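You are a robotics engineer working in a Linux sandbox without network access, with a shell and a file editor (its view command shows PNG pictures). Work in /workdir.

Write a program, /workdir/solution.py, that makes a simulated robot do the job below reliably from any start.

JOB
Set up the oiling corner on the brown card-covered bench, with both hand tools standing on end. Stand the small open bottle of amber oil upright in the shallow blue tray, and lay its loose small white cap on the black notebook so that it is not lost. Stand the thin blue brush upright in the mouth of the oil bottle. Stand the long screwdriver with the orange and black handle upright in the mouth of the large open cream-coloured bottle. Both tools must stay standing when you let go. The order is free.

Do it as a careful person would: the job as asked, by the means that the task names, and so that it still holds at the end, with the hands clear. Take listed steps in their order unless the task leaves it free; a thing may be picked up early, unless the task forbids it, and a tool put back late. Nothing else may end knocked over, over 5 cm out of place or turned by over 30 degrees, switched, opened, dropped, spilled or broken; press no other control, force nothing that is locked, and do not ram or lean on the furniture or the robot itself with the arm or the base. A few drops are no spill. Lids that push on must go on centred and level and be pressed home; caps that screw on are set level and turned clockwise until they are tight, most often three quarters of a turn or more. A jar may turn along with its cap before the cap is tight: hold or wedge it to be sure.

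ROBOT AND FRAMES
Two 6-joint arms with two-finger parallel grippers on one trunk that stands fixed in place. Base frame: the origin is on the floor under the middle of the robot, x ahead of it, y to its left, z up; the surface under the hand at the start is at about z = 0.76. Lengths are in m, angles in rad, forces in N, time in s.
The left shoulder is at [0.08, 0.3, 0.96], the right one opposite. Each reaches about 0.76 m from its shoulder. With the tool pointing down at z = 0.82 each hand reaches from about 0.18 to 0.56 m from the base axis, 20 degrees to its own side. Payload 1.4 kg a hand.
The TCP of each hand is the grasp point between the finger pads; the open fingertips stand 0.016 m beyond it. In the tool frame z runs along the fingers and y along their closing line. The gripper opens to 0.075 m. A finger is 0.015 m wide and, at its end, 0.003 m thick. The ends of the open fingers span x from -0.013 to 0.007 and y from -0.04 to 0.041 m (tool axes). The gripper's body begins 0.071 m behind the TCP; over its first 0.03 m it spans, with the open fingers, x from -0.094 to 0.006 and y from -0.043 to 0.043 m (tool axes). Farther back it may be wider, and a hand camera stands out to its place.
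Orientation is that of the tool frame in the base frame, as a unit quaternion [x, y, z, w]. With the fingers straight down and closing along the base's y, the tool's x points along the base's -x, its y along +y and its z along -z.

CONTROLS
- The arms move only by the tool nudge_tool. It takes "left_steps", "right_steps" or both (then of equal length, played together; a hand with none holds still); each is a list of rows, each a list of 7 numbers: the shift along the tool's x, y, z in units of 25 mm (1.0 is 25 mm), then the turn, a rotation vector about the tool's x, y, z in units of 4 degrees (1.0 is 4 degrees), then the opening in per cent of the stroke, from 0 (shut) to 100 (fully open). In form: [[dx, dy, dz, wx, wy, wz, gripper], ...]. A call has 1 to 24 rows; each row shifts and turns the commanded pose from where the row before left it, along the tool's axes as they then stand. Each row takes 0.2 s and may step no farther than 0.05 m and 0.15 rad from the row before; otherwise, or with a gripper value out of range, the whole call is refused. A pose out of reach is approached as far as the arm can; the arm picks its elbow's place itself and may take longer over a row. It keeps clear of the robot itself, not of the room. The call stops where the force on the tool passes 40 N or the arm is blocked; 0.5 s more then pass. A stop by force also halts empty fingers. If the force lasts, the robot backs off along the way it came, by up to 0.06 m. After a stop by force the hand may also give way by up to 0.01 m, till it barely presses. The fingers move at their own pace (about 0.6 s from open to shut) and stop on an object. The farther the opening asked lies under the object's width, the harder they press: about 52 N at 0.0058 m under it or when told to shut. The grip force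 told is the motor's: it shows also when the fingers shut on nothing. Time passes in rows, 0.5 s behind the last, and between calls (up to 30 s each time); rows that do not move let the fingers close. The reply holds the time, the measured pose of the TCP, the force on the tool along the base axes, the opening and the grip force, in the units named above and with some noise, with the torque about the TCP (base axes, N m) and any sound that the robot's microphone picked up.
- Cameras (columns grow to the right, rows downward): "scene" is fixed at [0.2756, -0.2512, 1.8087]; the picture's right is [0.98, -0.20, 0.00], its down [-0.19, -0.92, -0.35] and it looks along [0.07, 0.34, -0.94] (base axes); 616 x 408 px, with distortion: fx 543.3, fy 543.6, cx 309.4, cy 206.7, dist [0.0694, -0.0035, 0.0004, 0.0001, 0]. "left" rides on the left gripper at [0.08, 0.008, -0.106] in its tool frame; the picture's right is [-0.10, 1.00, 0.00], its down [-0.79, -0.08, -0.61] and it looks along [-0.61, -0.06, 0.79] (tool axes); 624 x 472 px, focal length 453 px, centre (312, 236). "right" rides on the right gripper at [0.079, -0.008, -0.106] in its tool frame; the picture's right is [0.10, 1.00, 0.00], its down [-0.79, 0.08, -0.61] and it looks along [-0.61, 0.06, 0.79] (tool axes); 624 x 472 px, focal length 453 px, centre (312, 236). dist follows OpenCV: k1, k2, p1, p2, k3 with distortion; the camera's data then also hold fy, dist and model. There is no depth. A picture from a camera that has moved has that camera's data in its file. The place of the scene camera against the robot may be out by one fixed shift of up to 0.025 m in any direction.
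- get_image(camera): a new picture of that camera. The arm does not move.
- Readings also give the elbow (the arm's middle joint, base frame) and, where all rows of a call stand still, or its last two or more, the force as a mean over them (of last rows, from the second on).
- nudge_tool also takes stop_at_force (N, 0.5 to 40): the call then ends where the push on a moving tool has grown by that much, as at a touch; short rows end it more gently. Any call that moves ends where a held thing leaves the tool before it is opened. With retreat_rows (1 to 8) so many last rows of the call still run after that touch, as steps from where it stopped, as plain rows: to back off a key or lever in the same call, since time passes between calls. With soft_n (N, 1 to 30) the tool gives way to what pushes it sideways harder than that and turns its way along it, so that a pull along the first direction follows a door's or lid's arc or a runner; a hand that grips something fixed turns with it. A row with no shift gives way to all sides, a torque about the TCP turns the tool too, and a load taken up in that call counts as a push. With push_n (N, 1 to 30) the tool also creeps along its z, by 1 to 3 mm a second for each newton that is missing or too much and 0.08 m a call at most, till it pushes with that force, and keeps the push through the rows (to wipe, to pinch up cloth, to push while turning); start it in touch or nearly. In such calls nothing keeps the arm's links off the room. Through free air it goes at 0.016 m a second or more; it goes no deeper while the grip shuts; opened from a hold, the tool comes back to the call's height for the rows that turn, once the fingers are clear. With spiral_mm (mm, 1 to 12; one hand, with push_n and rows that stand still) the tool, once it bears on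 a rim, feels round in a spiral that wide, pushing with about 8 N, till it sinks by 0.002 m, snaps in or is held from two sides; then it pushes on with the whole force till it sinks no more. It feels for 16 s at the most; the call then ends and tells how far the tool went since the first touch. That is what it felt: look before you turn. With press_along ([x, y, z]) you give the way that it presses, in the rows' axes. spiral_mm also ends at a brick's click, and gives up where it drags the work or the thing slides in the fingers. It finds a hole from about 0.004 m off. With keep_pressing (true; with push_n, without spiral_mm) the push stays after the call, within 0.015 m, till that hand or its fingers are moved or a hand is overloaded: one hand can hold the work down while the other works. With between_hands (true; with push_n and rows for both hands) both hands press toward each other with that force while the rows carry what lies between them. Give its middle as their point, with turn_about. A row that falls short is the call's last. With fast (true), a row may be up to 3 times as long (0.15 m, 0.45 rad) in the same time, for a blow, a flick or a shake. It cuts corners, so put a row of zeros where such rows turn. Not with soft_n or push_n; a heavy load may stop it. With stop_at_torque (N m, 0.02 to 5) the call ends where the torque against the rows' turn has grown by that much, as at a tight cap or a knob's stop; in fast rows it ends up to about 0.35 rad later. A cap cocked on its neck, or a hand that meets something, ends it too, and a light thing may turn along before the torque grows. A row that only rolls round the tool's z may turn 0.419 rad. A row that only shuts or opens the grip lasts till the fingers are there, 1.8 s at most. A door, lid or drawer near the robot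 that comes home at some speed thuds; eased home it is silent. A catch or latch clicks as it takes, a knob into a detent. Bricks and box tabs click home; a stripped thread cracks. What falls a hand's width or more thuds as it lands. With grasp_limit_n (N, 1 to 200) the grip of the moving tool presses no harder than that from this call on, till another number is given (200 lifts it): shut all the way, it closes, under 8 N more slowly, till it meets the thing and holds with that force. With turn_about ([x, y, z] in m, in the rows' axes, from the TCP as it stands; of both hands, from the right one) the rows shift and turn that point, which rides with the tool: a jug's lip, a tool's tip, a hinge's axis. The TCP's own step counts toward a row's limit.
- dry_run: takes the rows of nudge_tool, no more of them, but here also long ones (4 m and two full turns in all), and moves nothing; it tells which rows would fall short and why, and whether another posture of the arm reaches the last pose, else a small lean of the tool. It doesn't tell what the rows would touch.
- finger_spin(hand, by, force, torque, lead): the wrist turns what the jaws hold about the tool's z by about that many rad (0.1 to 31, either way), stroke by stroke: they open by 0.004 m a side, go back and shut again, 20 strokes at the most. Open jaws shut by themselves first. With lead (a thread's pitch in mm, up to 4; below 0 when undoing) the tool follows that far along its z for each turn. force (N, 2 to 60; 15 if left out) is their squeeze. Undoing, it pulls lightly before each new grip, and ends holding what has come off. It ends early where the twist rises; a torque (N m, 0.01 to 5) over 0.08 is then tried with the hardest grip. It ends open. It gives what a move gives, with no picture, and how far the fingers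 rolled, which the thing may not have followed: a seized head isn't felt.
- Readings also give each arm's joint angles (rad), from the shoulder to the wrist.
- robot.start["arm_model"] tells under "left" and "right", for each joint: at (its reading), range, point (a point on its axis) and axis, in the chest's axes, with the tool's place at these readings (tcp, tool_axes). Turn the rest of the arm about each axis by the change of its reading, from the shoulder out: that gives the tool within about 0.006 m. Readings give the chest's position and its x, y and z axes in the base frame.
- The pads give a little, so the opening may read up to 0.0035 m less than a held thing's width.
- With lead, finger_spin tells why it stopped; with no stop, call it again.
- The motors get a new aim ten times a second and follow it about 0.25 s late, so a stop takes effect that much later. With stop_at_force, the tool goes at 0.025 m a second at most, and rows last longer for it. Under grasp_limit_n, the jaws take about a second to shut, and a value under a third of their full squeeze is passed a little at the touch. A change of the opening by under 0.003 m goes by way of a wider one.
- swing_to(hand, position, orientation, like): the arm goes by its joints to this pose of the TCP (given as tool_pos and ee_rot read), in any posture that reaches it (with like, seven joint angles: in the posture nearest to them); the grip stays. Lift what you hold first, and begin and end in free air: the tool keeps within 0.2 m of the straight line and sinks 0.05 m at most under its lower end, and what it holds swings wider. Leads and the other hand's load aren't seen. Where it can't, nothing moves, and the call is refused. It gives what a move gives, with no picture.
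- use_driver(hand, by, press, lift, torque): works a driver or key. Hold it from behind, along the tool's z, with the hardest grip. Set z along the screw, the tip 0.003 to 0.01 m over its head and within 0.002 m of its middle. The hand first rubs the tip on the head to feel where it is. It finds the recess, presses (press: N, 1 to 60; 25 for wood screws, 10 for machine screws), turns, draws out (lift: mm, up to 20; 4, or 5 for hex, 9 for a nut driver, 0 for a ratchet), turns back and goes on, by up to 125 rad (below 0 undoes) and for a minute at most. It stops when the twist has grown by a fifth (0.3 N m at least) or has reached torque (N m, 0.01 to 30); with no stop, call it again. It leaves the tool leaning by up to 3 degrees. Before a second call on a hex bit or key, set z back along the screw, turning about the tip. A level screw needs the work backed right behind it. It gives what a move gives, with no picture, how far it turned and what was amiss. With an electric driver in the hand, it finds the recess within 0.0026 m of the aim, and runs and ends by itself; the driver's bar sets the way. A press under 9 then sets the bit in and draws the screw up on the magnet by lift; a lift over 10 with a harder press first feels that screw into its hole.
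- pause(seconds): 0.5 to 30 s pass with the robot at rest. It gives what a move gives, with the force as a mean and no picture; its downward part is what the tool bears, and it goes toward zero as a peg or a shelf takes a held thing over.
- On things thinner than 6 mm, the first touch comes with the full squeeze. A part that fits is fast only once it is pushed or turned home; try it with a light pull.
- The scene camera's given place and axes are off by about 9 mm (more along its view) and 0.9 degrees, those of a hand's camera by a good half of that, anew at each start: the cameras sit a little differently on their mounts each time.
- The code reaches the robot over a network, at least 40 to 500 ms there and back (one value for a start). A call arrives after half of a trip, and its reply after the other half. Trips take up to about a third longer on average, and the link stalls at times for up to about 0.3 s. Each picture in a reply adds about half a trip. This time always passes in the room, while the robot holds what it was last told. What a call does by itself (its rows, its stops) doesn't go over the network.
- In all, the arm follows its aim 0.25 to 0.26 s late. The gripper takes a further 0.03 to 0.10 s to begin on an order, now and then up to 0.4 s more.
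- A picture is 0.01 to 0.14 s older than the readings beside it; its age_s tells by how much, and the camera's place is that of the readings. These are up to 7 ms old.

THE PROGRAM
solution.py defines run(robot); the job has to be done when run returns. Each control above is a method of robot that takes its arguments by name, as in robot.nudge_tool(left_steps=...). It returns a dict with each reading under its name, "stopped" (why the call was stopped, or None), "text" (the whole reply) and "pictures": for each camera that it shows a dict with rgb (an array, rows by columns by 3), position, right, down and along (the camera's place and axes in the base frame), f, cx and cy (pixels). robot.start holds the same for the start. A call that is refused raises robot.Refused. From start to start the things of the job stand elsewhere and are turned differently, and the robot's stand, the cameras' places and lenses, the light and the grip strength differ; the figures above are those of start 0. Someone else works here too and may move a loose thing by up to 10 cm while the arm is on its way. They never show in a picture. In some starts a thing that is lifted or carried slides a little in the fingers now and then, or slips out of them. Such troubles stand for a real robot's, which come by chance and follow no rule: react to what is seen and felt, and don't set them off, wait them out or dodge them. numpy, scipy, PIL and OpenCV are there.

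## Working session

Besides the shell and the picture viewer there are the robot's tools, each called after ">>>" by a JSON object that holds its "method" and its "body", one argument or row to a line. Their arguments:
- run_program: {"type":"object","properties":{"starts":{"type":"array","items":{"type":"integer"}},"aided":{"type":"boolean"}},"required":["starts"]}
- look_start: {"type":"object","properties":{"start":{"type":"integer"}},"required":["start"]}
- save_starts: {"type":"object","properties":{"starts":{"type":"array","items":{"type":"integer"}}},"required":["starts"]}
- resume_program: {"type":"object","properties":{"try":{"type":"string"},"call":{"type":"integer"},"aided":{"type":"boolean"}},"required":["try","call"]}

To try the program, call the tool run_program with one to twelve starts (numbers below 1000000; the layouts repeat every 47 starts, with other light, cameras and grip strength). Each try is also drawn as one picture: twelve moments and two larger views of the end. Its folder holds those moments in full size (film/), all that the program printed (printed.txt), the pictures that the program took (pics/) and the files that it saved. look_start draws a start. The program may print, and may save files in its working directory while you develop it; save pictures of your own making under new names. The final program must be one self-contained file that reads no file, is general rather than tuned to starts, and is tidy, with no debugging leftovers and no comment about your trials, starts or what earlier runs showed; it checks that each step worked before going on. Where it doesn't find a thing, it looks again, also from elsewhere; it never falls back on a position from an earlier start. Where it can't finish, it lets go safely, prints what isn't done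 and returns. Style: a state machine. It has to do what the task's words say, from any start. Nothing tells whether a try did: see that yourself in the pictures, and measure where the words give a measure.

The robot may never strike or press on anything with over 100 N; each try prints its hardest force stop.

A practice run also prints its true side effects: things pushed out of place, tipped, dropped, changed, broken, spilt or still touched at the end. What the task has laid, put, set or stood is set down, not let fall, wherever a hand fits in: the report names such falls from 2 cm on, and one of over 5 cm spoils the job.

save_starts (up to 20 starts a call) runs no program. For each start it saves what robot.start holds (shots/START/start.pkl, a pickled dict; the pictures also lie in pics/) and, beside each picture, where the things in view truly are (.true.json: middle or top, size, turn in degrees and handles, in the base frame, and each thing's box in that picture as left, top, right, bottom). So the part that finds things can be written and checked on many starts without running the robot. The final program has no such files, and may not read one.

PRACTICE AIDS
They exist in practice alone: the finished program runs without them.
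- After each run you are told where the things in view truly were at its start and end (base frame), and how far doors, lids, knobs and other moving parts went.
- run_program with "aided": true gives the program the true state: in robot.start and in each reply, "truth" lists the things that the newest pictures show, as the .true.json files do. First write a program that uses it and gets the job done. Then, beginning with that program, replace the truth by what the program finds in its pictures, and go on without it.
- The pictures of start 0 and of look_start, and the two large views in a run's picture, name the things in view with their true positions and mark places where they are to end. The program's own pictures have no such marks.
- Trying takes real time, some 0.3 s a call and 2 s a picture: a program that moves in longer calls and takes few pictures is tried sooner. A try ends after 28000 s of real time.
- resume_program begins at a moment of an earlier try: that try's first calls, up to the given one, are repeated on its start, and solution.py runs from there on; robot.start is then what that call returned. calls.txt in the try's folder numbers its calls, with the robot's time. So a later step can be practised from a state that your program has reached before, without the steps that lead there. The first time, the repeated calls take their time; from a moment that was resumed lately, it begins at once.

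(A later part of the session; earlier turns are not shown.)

```bash
cd /workdir; cat src/g_job.py
```

```text
# ------------------------------------------------------------------ the job

STEPS = {"cap": "laying the white cap on the notebook", "oil": "standing the oil bottle in the tray",
         "brush": "standing the brush in the oil bottle", "screwdriver": "standing the screwdriver in the cream bottle"}
FROM_ABOVE, FROM_ASIDE = np.radians([40, 80]), np.radians([22, 55])
# A tool stands in its bottle up to the first lean; beyond the second the screwdriver is straightened.
STANDING, ASKEW = np.radians([23, 7])
MOST_RESEATS, MOST_FAILURES, MOST_ROUNDS = 4, 6, 45


def parked(hand):
    return backward(hand, Pose([0.24, 0.52 * SIDE[hand], 1.04], spin(2, 0.9 * SIDE[hand]) @ spin(1, 2.75)))


class Job:
    """The state machine. Each state is a method that returns the next one, and raises Trouble if its step failed."""

    def __init__(self, robot):
        self.robot, self.world = robot, World(robot.start)
        self.arms = Arms(robot, self.world)
        self.done, self.given_up, self.in_sight, self.doubted = set(), set(), set(), set()
        self.failures, self.prepared, self.placed = (collections.Counter() for _ in range(3))
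        self.name = self.move = self.bench = self.glue_home = self.way_out = None
        self.rounds, self.setbacks, self.views = 0, 0, []
        self.rechecked = self.lifting = False

    def run(self):
        state = self.clear_the_view
        while state:
            try:
                state = state()
            except Trouble as trouble:
                print(f"{state.__name__}: {trouble}")
                self.failures[self.name] += 1
                self.rounds, self.setbacks = self.rounds + 1, self.setbacks + 1
                if self.move:
                    self.shun_pose()
                state = self.recover if self.rounds < MOST_ROUNDS + 8 else None
        for name, step in STEPS.items():
            if name not in self.done:
                print("Not done:", step)

    def shun_pose(self):
        """Should this step have to be repeated, let it rather be with the hand in another pose."""
        self.world.mishaps.append((self.move.hand, self.world.tcp(self.move.hand)))

    # ---- looking and going

    def look(self, camera, missing=()):
        return self.world.observe(camera, self.robot.get_image(camera=camera)["pictures"][camera], missing)

    def look_over(self):
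        self.in_sight = self.look("scene", [name for name in KINDS if name not in self.world.kinds]).measured

    def points_of(self, name):
        """Points that should be in a picture of a thing."""
        kind = self.world.kinds[name]
        ends = np.array([kind.points.min(0), kind.points.max(0)]) - kind.middle
        return self.world[name].to_world(kind.middle + ends * ([1, 0, 0] if name in TOOLS else [0.5, 0, 1]))

    def look_at(self, hands, points, elevations, names, reserved=NO_BALLS, missing=()):
        """Take a picture of some points from a viewpoint unlike those in self.views; returns the things seen."""
        options = [view for hand in hands
                   for view in Planner(self.world, hand, reserved).viewpoints(points, elevations, self.views, names)]
        for _, hand, q, way in sorted(options, key=lambda view: -view[0]):
            route = Planner(self.world, hand).free_route(q, hand_balls(STROKE))
            if route is not None:
                self.arms.grip(hand, STROKE)
                self.arms.travel(hand, route)
                self.views.append((q, way))
                return self.look(hand, missing).measured
        return set()

    def inspect(self, name):
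        """Whether a hand's camera finds a thing about where it is expected; a standing tool is measured twice."""
        self.views, standing, sightings = [], self.world.free(name), 0
        for _ in range(4):
            names = [name, GOALS[name].support] if standing else [name]
            sightings += name in self.look_at(SIDE, self.points_of(name), FROM_ASIDE if standing else FROM_ABOVE, names)
            if sightings > standing:
                break
        return sightings > 0

    def search_for(self, name):
        """Look for a thing all over the bench, and for a tool also in its bottle."""
        self.world.forget(name)
        self.park()
        if name in self.look("scene", [name]).measured:
            return True
        if name in TOOLS and GOALS[name].support in self.world.kinds:
            self.world.stand(name, GOALS[name].placed(self.world)[0])
            if self.inspect(name):
                return True
            self.world.forget(name)
        for x, y in ((0.35, -0.1), (0.52, -0.2), (0.35, 0.15), (0.5, 0.0), (0.62, -0.25), (0.32, -0.28)):
            self.views = []
            if name in self.look_at(SIDE, np.array([[x, y, BENCH + 0.05]]), FROM_ABOVE, [], missing=[name]):
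                return True
        return False

    def park(self, hands=SIDE):
        """Bring empty hands out of the way, one after the other."""
        for hand in list(hands) * 2:
            if norm(self.world.q[hand] - parked(hand)) > 0.1:
                route = Planner(self.world, hand).free_route(parked(hand), self.world.tool_balls(hand))
                if route is not None:
                    self.arms.travel(hand, route)
        if any(norm(self.world.q[hand] - parked(hand)) > 0.1 for hand in hands):
            raise Trouble("no clear way to the side")

    def lean(self, name):
        return np.arccos(np.clip(-self.world[name].r[2, 0], -1, 1))

    def in_place(self, name):
        world, support = self.world, GOALS[name].support
        if name not in world.kinds or support not in world.kinds:
            return False
        if name not in TOOLS:
            return world.inside(support, world[name].p[None], 0.02)[0]
        point, height = (BRUSH_END + 0.015, OIL_MOUTH) if name == "brush" else (0.0, GLUE_MOUTH)
        off = world[support].to_local(world[name].to_world(np.array([[point, 0, 0]])))[0] - UP * height
        return norm(off[:2]) < 0.013 and abs(off[2]) < 0.012 and self.lean(name) < STANDING

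    def check_surroundings(self):
        """Make sure that the thing to be taken is still there, and that none of its neighbours has been moved."""
        world, name = self.world, self.move.name
        scene, close = self.look("scene"), self.look(self.move.hand)
        if name not in scene.there | close.there:
            raise Trouble(f"the {KINDS[name].label} is not where it was")
        for near in (scene.gone | close.gone) & set(JOB_THINGS) - scene.there - close.there - self.doubted:
            if norm(world[near].p - world[name].p) < 0.25:
                self.doubted.add(near)
                raise Trouble(f"the {KINDS[near].label} seems to have been moved")

    def holds(self, hold):
        """Whether the opening of the fingers is that of this hold."""
        return max(hold.width - 0.0075, 0.003) < self.world.width[self.move.hand] < hold.width + 0.005

    def check_hold(self):
        if not self.holds(self.move.hold):
            raise Trouble(f"the fingers don't hold the {KINDS[self.move.name].label}")

    def end_pose(self, height):
        """The TCP's pose with the held thing at some height over its end."""
        move = self.move
        return move.goal.placed(self.world)[move.end].shifted(UP * height) @ self.world.held[move.hand][1].inverse()

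    def watch(self):
        """Measure the held thing against its goal with the other hand's camera, from two sides."""
        world, move = self.world, self.move
        end = move.goal.placed(world)[move.end]
        points = np.vstack([self.points_of(move.name).mean(0), self.points_of(move.name)[1], end.p])
        if move.name in TOOLS and move.goal.on_end:
            points[2, 2] = self.points_of(move.goal.support)[1, 2]
            points[1, 2] = max(points[1:, 2])
        sweep = [world.arm_balls(move.hand, world.joints_for(move.hand, tcp), hand_balls(move.hold.opening)) for tcp in (
            self.end_pose(0.0), self.end_pose(0.05), self.end_pose(0.0).shifted(-APPROACH * self.end_pose(0.0).r[:, 2]))]
        reserved, names = np.vstack([np.column_stack(balls) for balls in sweep]), [move.name, move.goal.support]
        self.views = self.views[-1:]
        sightings = [self.look("scene").there] + [self.look(other(move.hand)).measured for _ in self.views]
        needed = 2 if move.goal.support in ("tray", "oil", "glue") else 0
        for _ in range(4):
            goal_seen = move.goal.support is None or any(move.goal.support in seen for seen in sightings)
            if goal_seen and sum(move.name in seen for seen in sightings[1:]) >= needed:
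                break
            sightings.append(self.look_at([other(move.hand)], points, FROM_ASIDE, names, reserved))
        self.check_hold()
        for name in names[not move.goal.on_end:]:
            if name and not any(name in seen for seen in sightings):
                raise Trouble(f"the {KINDS[name].label} is not to be seen at the goal")

    # ---- states

    def clear_the_view(self):
        for hand in SIDE:
            self.world.view(hand, self.robot.start["pictures"][hand])
            raised = self.world.q[hand] - [0, 0.38, 0, 0, 0, 0]
            self.arms.travel(hand, np.linspace(self.world.q[hand], raised, 10))
            self.arms.travel(hand, np.linspace(raised, parked(hand), 30))
        return self.survey

    def survey(self):
        """Find the things, then look at them with both hands, which shows the errors of the arms and cameras."""
        for _ in range(2):
            self.look_over()
        for name in JOB_THINGS:
            if name not in self.world.kinds:
                self.search_for(name)
        known = [name for name in JOB_THINGS if name in self.world.kinds]
        sights = [name for name in ("tray", "glue", "brush", "oil", "screwdriver") if name in known]
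        for hand in SIDE:
            self.park()
            self.views = []
            for k, name in enumerate(2 * sights):
                if k < len(sights) or self.world.unsure(hand):
                    self.look_at([hand], self.points_of(name), FROM_ABOVE, [name])
        if self.bench is None:
            corners = [self.world[name].to_world(KINDS[name].points)[:, :2] for name in known]
            self.bench = cv2.convexHull(np.vstack(corners + [[[0.4, 0.0]]]).astype(np.float32))
        if any(map(self.world.unsure, SIDE)):
            raise Trouble("a hand's camera does not find the things")
        return self.choose

    def choose(self):
        """Pick the next step. Steps that keep failing wait for the others; at the end all are checked once more."""
        self.move, self.rounds = None, self.rounds + 1
        self.park()
        self.look_over()
        self.done = {name for name in self.done if self.in_place(name)}
        if self.done | self.given_up == set(STEPS) and not self.rechecked:
            self.done, self.given_up, self.rechecked = self.done & {self.name}, set(), True
        left = [name for name in STEPS if name not in self.done | self.given_up]
        if not left or self.rounds > MOST_ROUNDS:
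            return None
        self.name = "oil" if "oil" in left and "cap" not in left else min(left, key=lambda name: self.failures[name] // 3)
        return self.find

    def find(self):
        """Make sure of where the thing and its goal are, and see whether it is there already."""
        if self.failures[self.name] >= MOST_FAILURES:
            self.given_up.add(self.name)
        for name in (GOALS[self.name].support, self.name):
            seen = name in self.in_sight and not self.world.free(name)
            if not (seen or name in self.world.kinds and self.inspect(name) or self.search_for(name)):
                raise Trouble(f"the {KINDS[name].label} is nowhere to be seen")
        askew = self.name == "screwdriver" and self.lean(self.name) > ASKEW and self.failures[self.name] < MOST_RESEATS
        if self.in_place(self.name) and not askew:
            self.done.add(self.name)
        return self.choose if self.name in self.done | self.given_up else self.plan

    def plan(self):
        world = self.world
        self.park()
        if "glue" in world.kinds and (self.glue_home is None or norm(world["glue"].p - self.glue_home.p) > 0.048):
            self.glue_home = world["glue"]
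        self.move = best_move(world, self.name, RESEAT if self.in_place(self.name) else GOALS[self.name])
        merit = self.move.merit if self.move else -np.inf
        if merit < EASY and self.prepared[self.name] < 2 + (not self.move):
            self.move = preparing_move(world, self.name, merit + 0.25, self.bench, self.glue_home) or self.move
        if not self.move:
            raise Trouble(f"there is no room for {STEPS[self.name]}")
        return self.reach

    def reach(self):
        """Bring the open fingers round the thing, looking on the way whether it is still there."""
        world, arms, move = self.world, self.arms, self.move
        planner = Planner(world, move.hand)
        route, planned = planner.route_to_take(move), planner.grip_pose(move)
        if route is None:
            raise Trouble("no clear way to the " + KINDS[move.name].label)
        arms.grip(move.hand, move.hold.opening)
        arms.travel(move.hand, route)
        self.check_surroundings()
        for share, tolerance in ((1.0, 0.003), (0.4, 0.003), (0.15, 0.0017)):
            tcp = planner.grip_pose(move)
            if norm(planned.step_to(tcp) * [1, 1, 1, 0.1, 0.1, 0.1]) > 0.015 or planner.ease(
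                    tcp[None], move.away, move.hold.opening, planner.obstacles())[0] < -0.15:
                raise Trouble(f"things have moved about the {KINDS[move.name].label}")
            arms.settle(move.hand, tcp.shifted(move.away * share), tolerance)
            self.way_out = move.hand, tcp.shifted(move.away)
            if share == 0.4 and move.name in self.look(move.hand).gone and move.name not in self.doubted:
                self.doubted.add(move.name)
                raise Trouble(f"the {KINDS[move.name].label} seems to have been moved")
        press = 0.0015 if move.name == "brush" and not world.free("brush") else 0.0
        if arms.settle(move.hand, tcp.shifted(-UP * press), 0.002 + press, 2) > 0.008:
            raise Trouble("something is in the fingers' way")
        return self.grasp

    def grasp(self):
        world, arms, move = self.world, self.arms, self.move
        planner = Planner(world, move.hand)
        planned, lift = planner.grip_pose(move), planner.lift(move.name, move.goal)
        arms.grip(move.hand, 0, move.hold.squeeze)
        self.check_hold()
        grip = (planned.inverse() @ world[move.name]).shifted(world.tcp(move.hand).to_local(planned.p[None])[0] * [1, 0, 1])
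        world.take(move.hand, move.name, grip)
        self.way_out, self.lifting = None, True
        arms.settle(move.hand, world.tcp(move.hand).shifted(lift), 0.004, 2)
        self.check_hold()
        self.lifting = False
        self.look(move.hand)
        return self.carry

    def carry(self):
        """Bring the held thing over the pose of its goal that suits the grip best."""
        world, move = self.world, self.move
        planner, grip = Planner(world, move.hand), world.held[move.hand][1]
        merits = planner.merits(move.name, move.hold, grip, move.goal, world.tcp(move.hand))
        for end in np.argsort(-merits)[[0, 1, 3, 6, 10, 15]] if len(merits) > 15 else np.argsort(-merits):
            self.move = move._replace(end=end)
            route = planner.carrying_route(self.move, grip, world[move.name]) if merits[end] > -np.inf else None
            if route is not None:
                self.arms.travel(move.hand, route)
                self.check_hold()
                self.look(move.hand)
                self.views = []
                return self.align
        raise Trouble(f"no clear way for the {KINDS[move.name].label}")

    def align(self):
        """Correct the held thing's pose over its goal until what is seen agrees with it."""
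        world, move = self.world, self.move
        planner = Planner(world, move.hand)
        for _ in range(3):
            before = move.goal.placed(world)[move.end]
            self.watch()
            moved = norm(move.goal.placed(world)[move.end].p - before.p) > 0.012
            if moved or planner.ease_of_placing(move.name, move.hold, self.end_pose(0.0)[None], move.goal)[0] < -0.1:
                self.rounds += 1
                if self.rounds > MOST_ROUNDS:
                    break
                self.park([other(move.hand)])
                return self.carry
            miss = self.arms.miss(move.hand, self.end_pose(move.goal.drop))
            self.arms.settle(move.hand, self.end_pose(move.goal.drop), 0.0015)
            if miss < 0.01 or not move.goal.on_end:
                return self.lower
        raise Trouble(f"the {KINDS[move.name].label} does not come to rest over its goal")

    def lower(self):
        """Lower the held thing in short stretches, making sure that it meets nothing on the way."""
        arms, move = self.arms, self.move
        self.way_out = move.hand, self.world.tcp(move.hand)
        for height in np.linspace(move.goal.drop, 0.009, 2 + int(move.goal.drop / 0.025))[1:]:
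            if arms.settle(move.hand, self.end_pose(height), 0.002, 3) > 0.008:
                raise Trouble(f"the {KINDS[move.name].label} has met something")
        if move.name == "screwdriver" and move.goal.on_end:
            return self.seat
        tips_low = move.name in TOOLS and not move.goal.on_end
        miss = arms.settle(move.hand, self.end_pose(0.002 * tips_low), 0.0015, 3 if move.goal.on_end else 2)
        if miss > 0.008 and not self.setbacks:
            raise Trouble(f"the {KINDS[move.name].label} does not go all the way down")
        self.check_hold()
        return self.let_go

    def seat(self):
        """Centre the screwdriver's collar by sight just above the rim, and press it lightly into the mouth."""
        self.watch()
        self.arms.settle(self.move.hand, self.end_pose(0.005), 0.0008, 8)
        self.arms.settle(self.move.hand, self.end_pose(-0.004), 0.001, 3)
        self.check_hold()
        self.shun_pose()
        return self.let_go

    def let_go(self):
        world, move = self.world, self.move
        tcp, pose = world.tcp(move.hand), move.goal.placed(world)[move.end]
        self.way_out = move.hand, tcp.shifted(Planner(world, move.hand).way_back(move.name, move.hold, tcp[None], move.goal)[1][0])
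        if not move.goal.on_end and self.arms.strain(move.hand) > 0.016:
            self.arms.relax(move.hand)
        self.arms.grip(move.hand, move.hold.opening)
        del world.held[move.hand]
        if move.goal.on_end:
            world.stand(move.name, pose.shifted(-UP * BRUSH_DROP * (move.name == "brush")))
        else:
            world.place(move.name, pose, 0.3)
        self.arms.glide(*self.way_out)
        self.way_out, self.setbacks = None, 0
        if move.goal.support is None:
            self.prepared[self.name] += 1
        else:
            self.failures[self.name] += self.placed[self.name] > 0
            self.placed[self.name] += 1
        return self.choose

    def recover(self):
        """Back out of where the hand is. After several setbacks in a row, everything is measured anew."""
        if self.move and self.move.hand in self.world.held:
            return self.rescue
        way_out, self.way_out = self.way_out, None
        if self.move:
            self.arms.grip(self.move.hand, self.move.hold.opening)
        if way_out:
            self.arms.glide(*way_out)
        if self.setbacks % 4 == 3 or self.bench is None:
            self.move = None
            self.park()
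            self.world.unlearn()
            return self.survey
        return self.choose

    def rescue(self):
        """A thing that is still well held goes on to its goal once more, or is put aside."""
        world, move = self.world, self.move
        way_out, self.way_out = self.way_out, None
        self.arms.rest(move.hand)
        hold = next(filter(self.holds, [move.hold] + HOLDS[move.name]), None)
        if not hold or self.lifting or move.goal is RESEAT or self.setbacks > 6 or self.rounds > MOST_ROUNDS:
            return self.set_down
        if hold is not move.hold:
            # The bottle has slid down, and the fingers have caught it by the neck.
            world.take(move.hand, move.name, world.held[move.hand][1] @ Pose(UP * (move.hold.along - hold.along)))
            self.move = move = move._replace(hold=hold)
        if way_out:
            self.arms.glide(*way_out)
        self.park([other(move.hand)])
        self.look("scene")
        if move.goal.support is None or self.failures[self.name] % 2 == 0:
            poses = spare_places(world, move.name, self.bench)
            self.move = move._replace(goal=Goal(None, poses, 0.035, 3 * norm(poses.p - world[move.name].p)))
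        return self.carry

    def set_down(self):
        """Lower what the fingers may still hold until it rests on something, and let go of it there."""
        world, arms, move = self.world, self.arms, self.move
        start, lost = world.tcp(move.hand), world.width[move.hand] < 0.003
        height = world[move.name].to_world(KINDS[move.name].points)[:, 2].min() - BENCH
        with contextlib.suppress(Trouble):
            for depth in [] if lost else np.linspace(0, height, 2 + int(max(height, 0) / 0.012))[1:]:
                if arms.settle(move.hand, start.shifted(-UP * depth), 0.003, 2) > 0.007:
                    arms.relax(move.hand)
                    break
        del world.held[move.hand]
        tcp, pose = world.tcp(move.hand), world[move.name]
        planner = Planner(world, move.hand)
        ways = planner.way_out(tcp[None], move.hold.opening, planner.obstacles([move.name]), (0.5, 0, 1))[1]
        self.way_out, self.lifting = (move.hand, tcp.shifted(ways[0])), False
        if world.free(move.name):
            world.stand(move.name, pose)
        elif lost or move.name in TOOLS:
            world.forget(move.name)
        else:
            world.place(move.name, Pose([*pose.p[:2], world.floor_at(pose.p, move.name)], pose.r))
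        return self.recover


def run(robot):
    Job(robot).run()
```

```bash
cd /workdir; cat src/a_geometry.py src/b_shapes.py
```

```text
import collections
import contextlib
import copy

import cv2
import numpy as np
from scipy.spatial.transform import Rotation

UP = np.array([0.0, 0.0, 1.0])
BENCH = 0.761


# ---------------------------------------------------------------- geometry

def spin(axis, angle):
    """Rotation matrices about a coordinate axis."""
    angle = np.asarray(angle, float)
    i, j = (axis + 1) % 3, (axis + 2) % 3
    m = np.zeros(angle.shape + (3, 3))
    m[..., axis, axis] = 1
    m[..., i, i] = m[..., j, j] = np.cos(angle)
    m[..., j, i] = np.sin(angle)
    m[..., i, j] = -np.sin(angle)
    return m


def norm(v):
    return np.sqrt(np.sum(np.square(v), axis=-1))


def unit(v):
    return v / np.maximum(norm(v), 1e-12)[..., None]


class Pose:
    """A position and a rotation matrix, or arrays of them."""

    def __init__(self, p=(0.0, 0.0, 0.0), r=np.eye(3)):
        self.p, self.r = np.asarray(p, float), np.asarray(r, float)

    def __matmul__(self, other):
        return Pose(self.p + (self.r @ other.p[..., None])[..., 0], self.r @ other.r)

    def __getitem__(self, index):
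        return Pose(self.p[index], self.r[index])

    def inverse(self):
        back = np.swapaxes(self.r, -1, -2)
        return Pose(-(back @ self.p[..., None])[..., 0], back)

    def to_world(self, points):
        return points @ np.swapaxes(self.r, -1, -2) + self.p[..., None, :]

    def to_local(self, points):
        return (points - self.p[..., None, :]) @ self.r

    def shifted(self, shift):
        return Pose(self.p + shift, self.r)

    def moved(self, step):
        """Shifted by step[:3] and turned about its origin by step[3:], in base axes."""
        return Pose(self.p + step[:3], Rotation.from_rotvec(step[3:]).as_matrix() @ self.r)

    def step_to(self, other):
        return np.r_[other.p - self.p, Rotation.from_matrix(other.r @ self.r.T).as_rotvec()]


# -------------------------------------------------------------- kinematics

SIDE = {"left": 1.0, "right": -1.0}
UPPER_ARM, FOREARM, FOREARM_BEND, WRIST, HAND, CRANK = 0.264, 0.2523, 0.2402, 0.0735, 0.1667, 0.044
JOINT_LOW = np.array([-1.6, -0.5, FOREARM_BEND + 0.38, -1.535, -1.42, -2.059])
JOINT_HIGH = np.array([1.6, 2.059, 3.054, 1.535, 1.42, 2.059])
STROKE = 0.075
PINCH = np.array([-0.001, 0, 0.008])


def arm_foot(hand):
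    return np.array([0.06, 0.3 * SIDE[hand], 0.96])


def forward(hand, q):
    """The TCP's pose and the arm's shoulder, elbow and wrist frames at joint angles q."""
    yaw = spin(2, q[..., 0])
    shoulder = arm_foot(hand) + 0.02 * yaw[..., 0]
    elbow = shoulder + UPPER_ARM * (yaw @ spin(1, q[..., 1]))[..., 2]
    wrist = elbow + FOREARM * (yaw @ spin(1, q[..., 1] + q[..., 2] - FOREARM_BEND))[..., 2]
    pitch = yaw @ spin(1, q[..., 1:4].sum(-1))
    r = pitch @ spin(0, q[..., 4]) @ spin(2, q[..., 5])
    tcp = wrist + WRIST * pitch[..., 2] + HAND * r[..., 2] + CRANK * r[..., 0]
    return Pose(tcp, r), shoulder, elbow, Pose(wrist, pitch)


def backward(hand, tcp):
    """Joint angles for TCP poses; those out of reach come out beyond the joint limits."""
    d = tcp.p - HAND * tcp.r[..., 2] - CRANK * tcp.r[..., 0] - arm_foot(hand)
    yaw = np.arctan2(d[..., 1], d[..., 0])
    m = spin(2, -yaw) @ tcp.r
    pitch = np.arctan2(m[..., 0, 2], m[..., 2, 2]) % (2 * np.pi)
    out = np.hypot(d[..., 0], d[..., 1]) - 0.02 - WRIST * np.sin(pitch)
    high = d[..., 2] - WRIST * np.cos(pitch)
    cosine = (out ** 2 + high ** 2 - UPPER_ARM ** 2 - FOREARM ** 2) / (2 * UPPER_ARM * FOREARM)
    bend = np.arccos(np.clip(cosine, -1, 1))
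    lean = np.arctan2(out, high) - np.arctan2(FOREARM * np.sin(bend), UPPER_ARM + FOREARM * np.cos(bend))
    return np.stack([yaw, lean, bend + FOREARM_BEND, pitch - lean - bend - FOREARM_BEND,
                     np.arcsin(np.clip(-m[..., 1, 2], -1, 1)), np.arctan2(m[..., 1, 0], m[..., 1, 1])], -1)


def joint_room(q):
    """About how far the joints are from their limits, and from bringing the wrist over the arm's foot."""
    out = (0.02 + UPPER_ARM * np.sin(q[..., 1]) + FOREARM * np.sin(q[..., 1] + q[..., 2] - FOREARM_BEND)
           + WRIST * np.sin(q[..., 1:4].sum(-1)))
    return np.minimum(np.minimum(q - JOINT_LOW, JOINT_HIGH - q).min(-1), 4 * (out - 0.13))


# Balls that cover a finger (x, z, radius, how far the middle lies outside the gap) and the gripper's body.
FINGER_BALLS = np.array([[0.002, 0.010, 0.004, 0.001], [0.002, -0.003, 0.005, 0.002], [-0.011, -0.001, 0.004, 0.002],
                         [0.000, -0.018, 0.007, 0.003], [-0.022, -0.014, 0.005, 0.003], [-0.002, -0.034, 0.009, 0.006],
                         [-0.036, -0.028, 0.007, 0.005], [-0.007, -0.054, 0.014, 0.011], [-0.032, -0.052, 0.014, 0.010],
                         [-0.056, -0.050, 0.012, 0.010], [-0.083, -0.066, 0.014, 0.012]])
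BODY_BALLS = np.array([[x, y, -0.084, 0.017] for x in (-0.008, -0.044, -0.08) for y in (-0.028, 0, 0.028)]
                      + [[-0.044, 0, z, 0.033] for z in (-0.115, -0.145, -0.175)]
                      + [[x, 0, -0.121, 0.008] for x in (0.0, 0.02, 0.04, 0.06)] + [[0.088, 0, -0.121, 0.016]])
TIP_BALLS, ALL_FINGER_BALLS = 6, 2 * len(FINGER_BALLS)
NO_BALLS = np.zeros((0, 4))


def hand_balls(width):
    """Rows of x, y, z, radius in the tool frame; the first TIP_BALLS are the finger ends."""
    fingers = [[x, side * (width / 2 + out), z, radius] for x, z, radius, out in FINGER_BALLS for side in (-1, 1)]
    return np.vstack([fingers, BODY_BALLS])


def arm_balls(hand, q, tool_balls):
    """Middles and radii of the balls that cover the tool and the arm."""
    tcp, shoulder, elbow, wrist = forward(hand, q)
    joint = wrist.to_world(np.array([[-0.065, 0, WRIST], [-0.04, 0, WRIST / 2], [0, 0, 0]]))
    links = [elbow + (wrist.p - elbow) * t for t in (0, 0.25, 0.5, 0.75)]
    links += [shoulder + (elbow - shoulder) * t for t in (0.4, 0.7)]
    middles = np.concatenate([tcp.to_world(tool_balls[:, :3]), joint, np.stack(links, -2)], -2)
    return middles, np.r_[tool_balls[:, 3], 0.04, 0.04, 0.045, 0.055, 0.05, 0.045, 0.04, 0.045, 0.045]


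# ------------------------------------------------------------------ things

def rounded(length, width, corner, z):
    """Points round a level rectangle with rounded corners."""
    angle = (np.arange(4)[:, None] + np.linspace(0, 1, 9)).ravel() * np.pi / 2
    middles = np.repeat([[1, 1], [-1, 1], [-1, -1], [1, -1]], 9, 0) * [length / 2 - corner, width / 2 - corner]
    return np.c_[middles + corner * np.c_[np.cos(angle), np.sin(angle)], np.full(36, z)]


def discs(*rings):
    """Points round an upright body, given as (z, diameter) pairs."""
    return np.vstack([rounded(diameter, diameter, diameter / 2, z) for z, diameter in rings])


def rod(*rings):
    """Points round a body along x, given as (x, diameter) pairs."""
    return discs(*rings)[:, [2, 0, 1]]


def slab(*sections):
    """Corners of a body, given as (z, x from, x to, y from, y to) sections."""
    return np.array([[x, y, z] for z, x0, x1, y0, y1 in sections for x in (x0, x1) for y in (y0, y1)])


class Kind:
    """How a thing looks and how much room it takes, in its own frame.

    outlines: (points, tone, samples, grain). The points' convex hull shows as a patch of that tone, with details
        as fine as grain. Tone "all ..." has no edge there, "other" is any edge, "line" a thin bright line,
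        "hole" an opening that looks dark from above.
    sure: the score from which a match counts.    rough: how far the outlines may be from the real ones.
    period: the turn after which it looks the same, 0 if it is round.
    hollow: how far from the origin the first outline's tone may lie.
    blocks: (length, width, corner, top) of upright prisms.    balls: rows of x, y, z, radius.
    rest: the origin's height above what it lies on.    front: outlines count only above this z.
    """

    def __init__(self, label, outlines, sure, rough=0.0004, period=0.0, hollow=0.0, blocks=(), balls=NO_BALLS,
                 rest=0.0, front=-1.0):
        self.label, self.outlines, self.sure, self.rough = label, outlines, sure, rough
        self.period, self.hollow, self.rest, self.front = period, hollow, rest, front
        self.blocks, self.balls = blocks, np.array(balls)
        self.points = np.vstack([outline[0] for outline in outlines])
        self.middle = (self.points.min(0) + self.points.max(0)) / 2
        self.radius = norm(self.points[:, :2]).max()
        self.grain = min(outline[3] for outline in outlines)


TRAY_FLOOR, NOTEBOOK_TOP, OIL_MOUTH, GLUE_MOUTH = 0.004, 0.013, 0.097, 0.171
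BRUSH_END, BRUSH_TIP, DRIVER_TIP = -0.043, 0.068, 0.103

KINDS = {
    "tray": Kind("blue tray", [
        (np.vstack([rounded(0.11, 0.075, 0.0088, z) for z in (0.0145, 0.013)] + [rounded(0.104, 0.068, 0.004, 0)]),
         "slate", 60, 0.004)],
        0.6, period=np.pi, hollow=0.03, blocks=[(0.11, 0.075, 0.008, 0.016)]),
    "basket": Kind("basket", [(rounded(0.36, 0.28, 0.045, 0.104), "red", 48, 0.009)],
                   0.45, 0.004, np.pi, 0.14, [(0.36, 0.28, 0.04, 0.107)]),
    "notebook": Kind("notebook", [
        (np.vstack([rounded(0.153, 0.21, 0.002, z) for z in (0, 0.013)]), "black", 56, 0.007),
        (rounded(0.115, 0.17, 0.002, 0.013), "all black", 16, 0.007)],
        0.6, 0.0015, np.pi, 0.02, [(0.155, 0.21, 0.002, NOTEBOOK_TOP)]),
    "glue": Kind("cream bottle", [
        (rounded(0.031, 0.024, 0.009, GLUE_MOUTH), "hole", 32, 0.002),
        (np.vstack([rounded(0.088, 0.07, 0.02, z) for z in (0.006, 0.128)] + [discs((0.152, 0.036))]),
         "other", 40, 0.003),
        (rounded(0.07, 0.055, 0.02, 0.138), "all cream", 20, 0.003)],
        0.65, period=np.pi,
        blocks=[(0.088, 0.07, 0.02, 0.138), (0.062, 0.054, 0.025, 0.148), (0.039, 0.039, 0.0195, GLUE_MOUTH)],
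        balls=[[x, 0, z, 0.041] for x in (-0.009, 0.009) for z in (0.036, 0.07, 0.105)] + [[0, 0, 0.15, 0.022]]),
    "oil": Kind("oil bottle", [
        (discs((0.05, 0.038)), "all amber", 20, 0.002),
        (discs((0.083, 0.025)), "line", 32, 0.002),
        (discs((0, 0.046), (0.004, 0.052), (0.062, 0.052), (0.082, 0.028)), "amber", 36, 0.003)],
        0.4, hollow=0.015, blocks=[(0.052, 0.052, 0.026, 0.07), (0.028, 0.028, 0.014, OIL_MOUTH)],
        balls=[[0, 0, 0.024, 0.029], [0, 0, 0.05, 0.029], [0, 0, 0.082, 0.016]]),
    "cap": Kind("white cap", [
        (discs((0.014, 0.027), (0.012, 0.028), (0, 0.028)), "white", 28, 0.0025),
        (discs((0.014, 0.027)), "white", 18, 0.0025),
        (discs((0.014, 0.014)), "all white", 10, 0.0025)],
        0.58, blocks=[(0.028, 0.028, 0.014, 0.014)], balls=[[0, 0, 0.007, 0.014]]),
    "screwdriver": Kind("screwdriver", [
        (rod((-0.016, 0.014), (-0.006, 0.014)), "all orange", 12, 0.003),
        (rod((-0.097, 0.016), (-0.093, 0.018)), "all orange", 8, 0.003),
        (rod((-0.075, 0.016), (-0.035, 0.014)), "all black", 12, 0.003),
        (rod((-0.1015, 0.014), (-0.099, 0.023), (-0.094, 0.029), (-0.085, 0.0325), (-0.06, 0.0325), (-0.008, 0.0255),
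             (-0.003, 0.023), (0, 0.017)), "handle", 60, 0.003),
        (rod((0.004, 0.0055), (DRIVER_TIP, 0.0055)), "other", 32, 0.0025)],
        0.58, 0.001, period=2 * np.pi, hollow=0.014, rest=0.015,
        balls=[[x, 0, 0, 0.017] for x in np.linspace(-0.086, -0.012, 6)]
        + [[x, 0, 0, 0.005] for x in np.linspace(0.012, 0.098, 8)]),
    "brush": Kind("blue brush", [
        (rod((BRUSH_END, 0.009), (0.043, 0.009)), "blue", 64, 0.0025),
        (rod((0.047, 0.006), (BRUSH_TIP, 0.005)), "other", 16, 0.002),
        (rod((0.049, 0.001), (0.062, 0.001)), "all grey", 8, 0.002)],
        0.55, period=2 * np.pi, rest=0.0045, balls=[[x, 0, 0, 0.0055] for x in np.linspace(-0.039, 0.064, 10)]),
    "tape": Kind("tape roll", [
        (discs((0.044, 0.086)), "cream", 24, 0.004), (discs((0.044, 0.056)), "hole", 24, 0.004),
        (discs((0.044, 0.072)), "all cream", 12, 0.004)],
        0.55, 0.001, hollow=0.036, blocks=[(0.086, 0.086, 0.043, 0.044)]),
    "shoe": Kind("shoe", [
        (rounded(0.235, 0.1, 0.05, 0.025), "black", 48, 0.01),
        (rounded(0.18, 0.05, 0.025, 0.04), "all black", 16, 0.01)],
        0.55, 0.008, np.pi, 0.02, [(0.24, 0.105, 0.05, 0.07)]),
}
BRUSH_END_ONLY = Kind("blue brush", [(rod((BRUSH_END, 0.009), (BRUSH_END + 0.03, 0.009)), "blue", 32, 0.0025)],
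                      0.5, 0.0008, balls=KINDS["brush"].balls)
FINGER_END = [(0.016, -0.004, 0.0072, 0.0, 0.0028), (-0.012, -0.0296, 0.0072, 0.0007, 0.0079)]
FINGERS = Kind("open fingers", [((slab(*FINGER_END) + [0, STROKE / 2, 0]) * [1, side, 1], "darker", 60, 0.001)
                                for side in (-1, 1)], 0.85, 0.0002, front=-0.006)


def gripper_hulls(width):
    """Convex bodies, in the tool frame, that hide part of the hand's own picture."""
    finger = slab((0.018, -0.006, 0.009, -0.001, 0.004), (-0.012, -0.033, 0.009, -0.001, 0.01),
                  (-0.065, -0.09, 0.009, 0.002, 0.03))
    return [(finger + [0, width / 2, 0]) * [1, side, 1] for side in (-1, 1)] + [
        slab((-0.066, -0.09, 0.009, -0.05, 0.05), (-0.08, -0.09, 0.009, -0.05, 0.05))]
```

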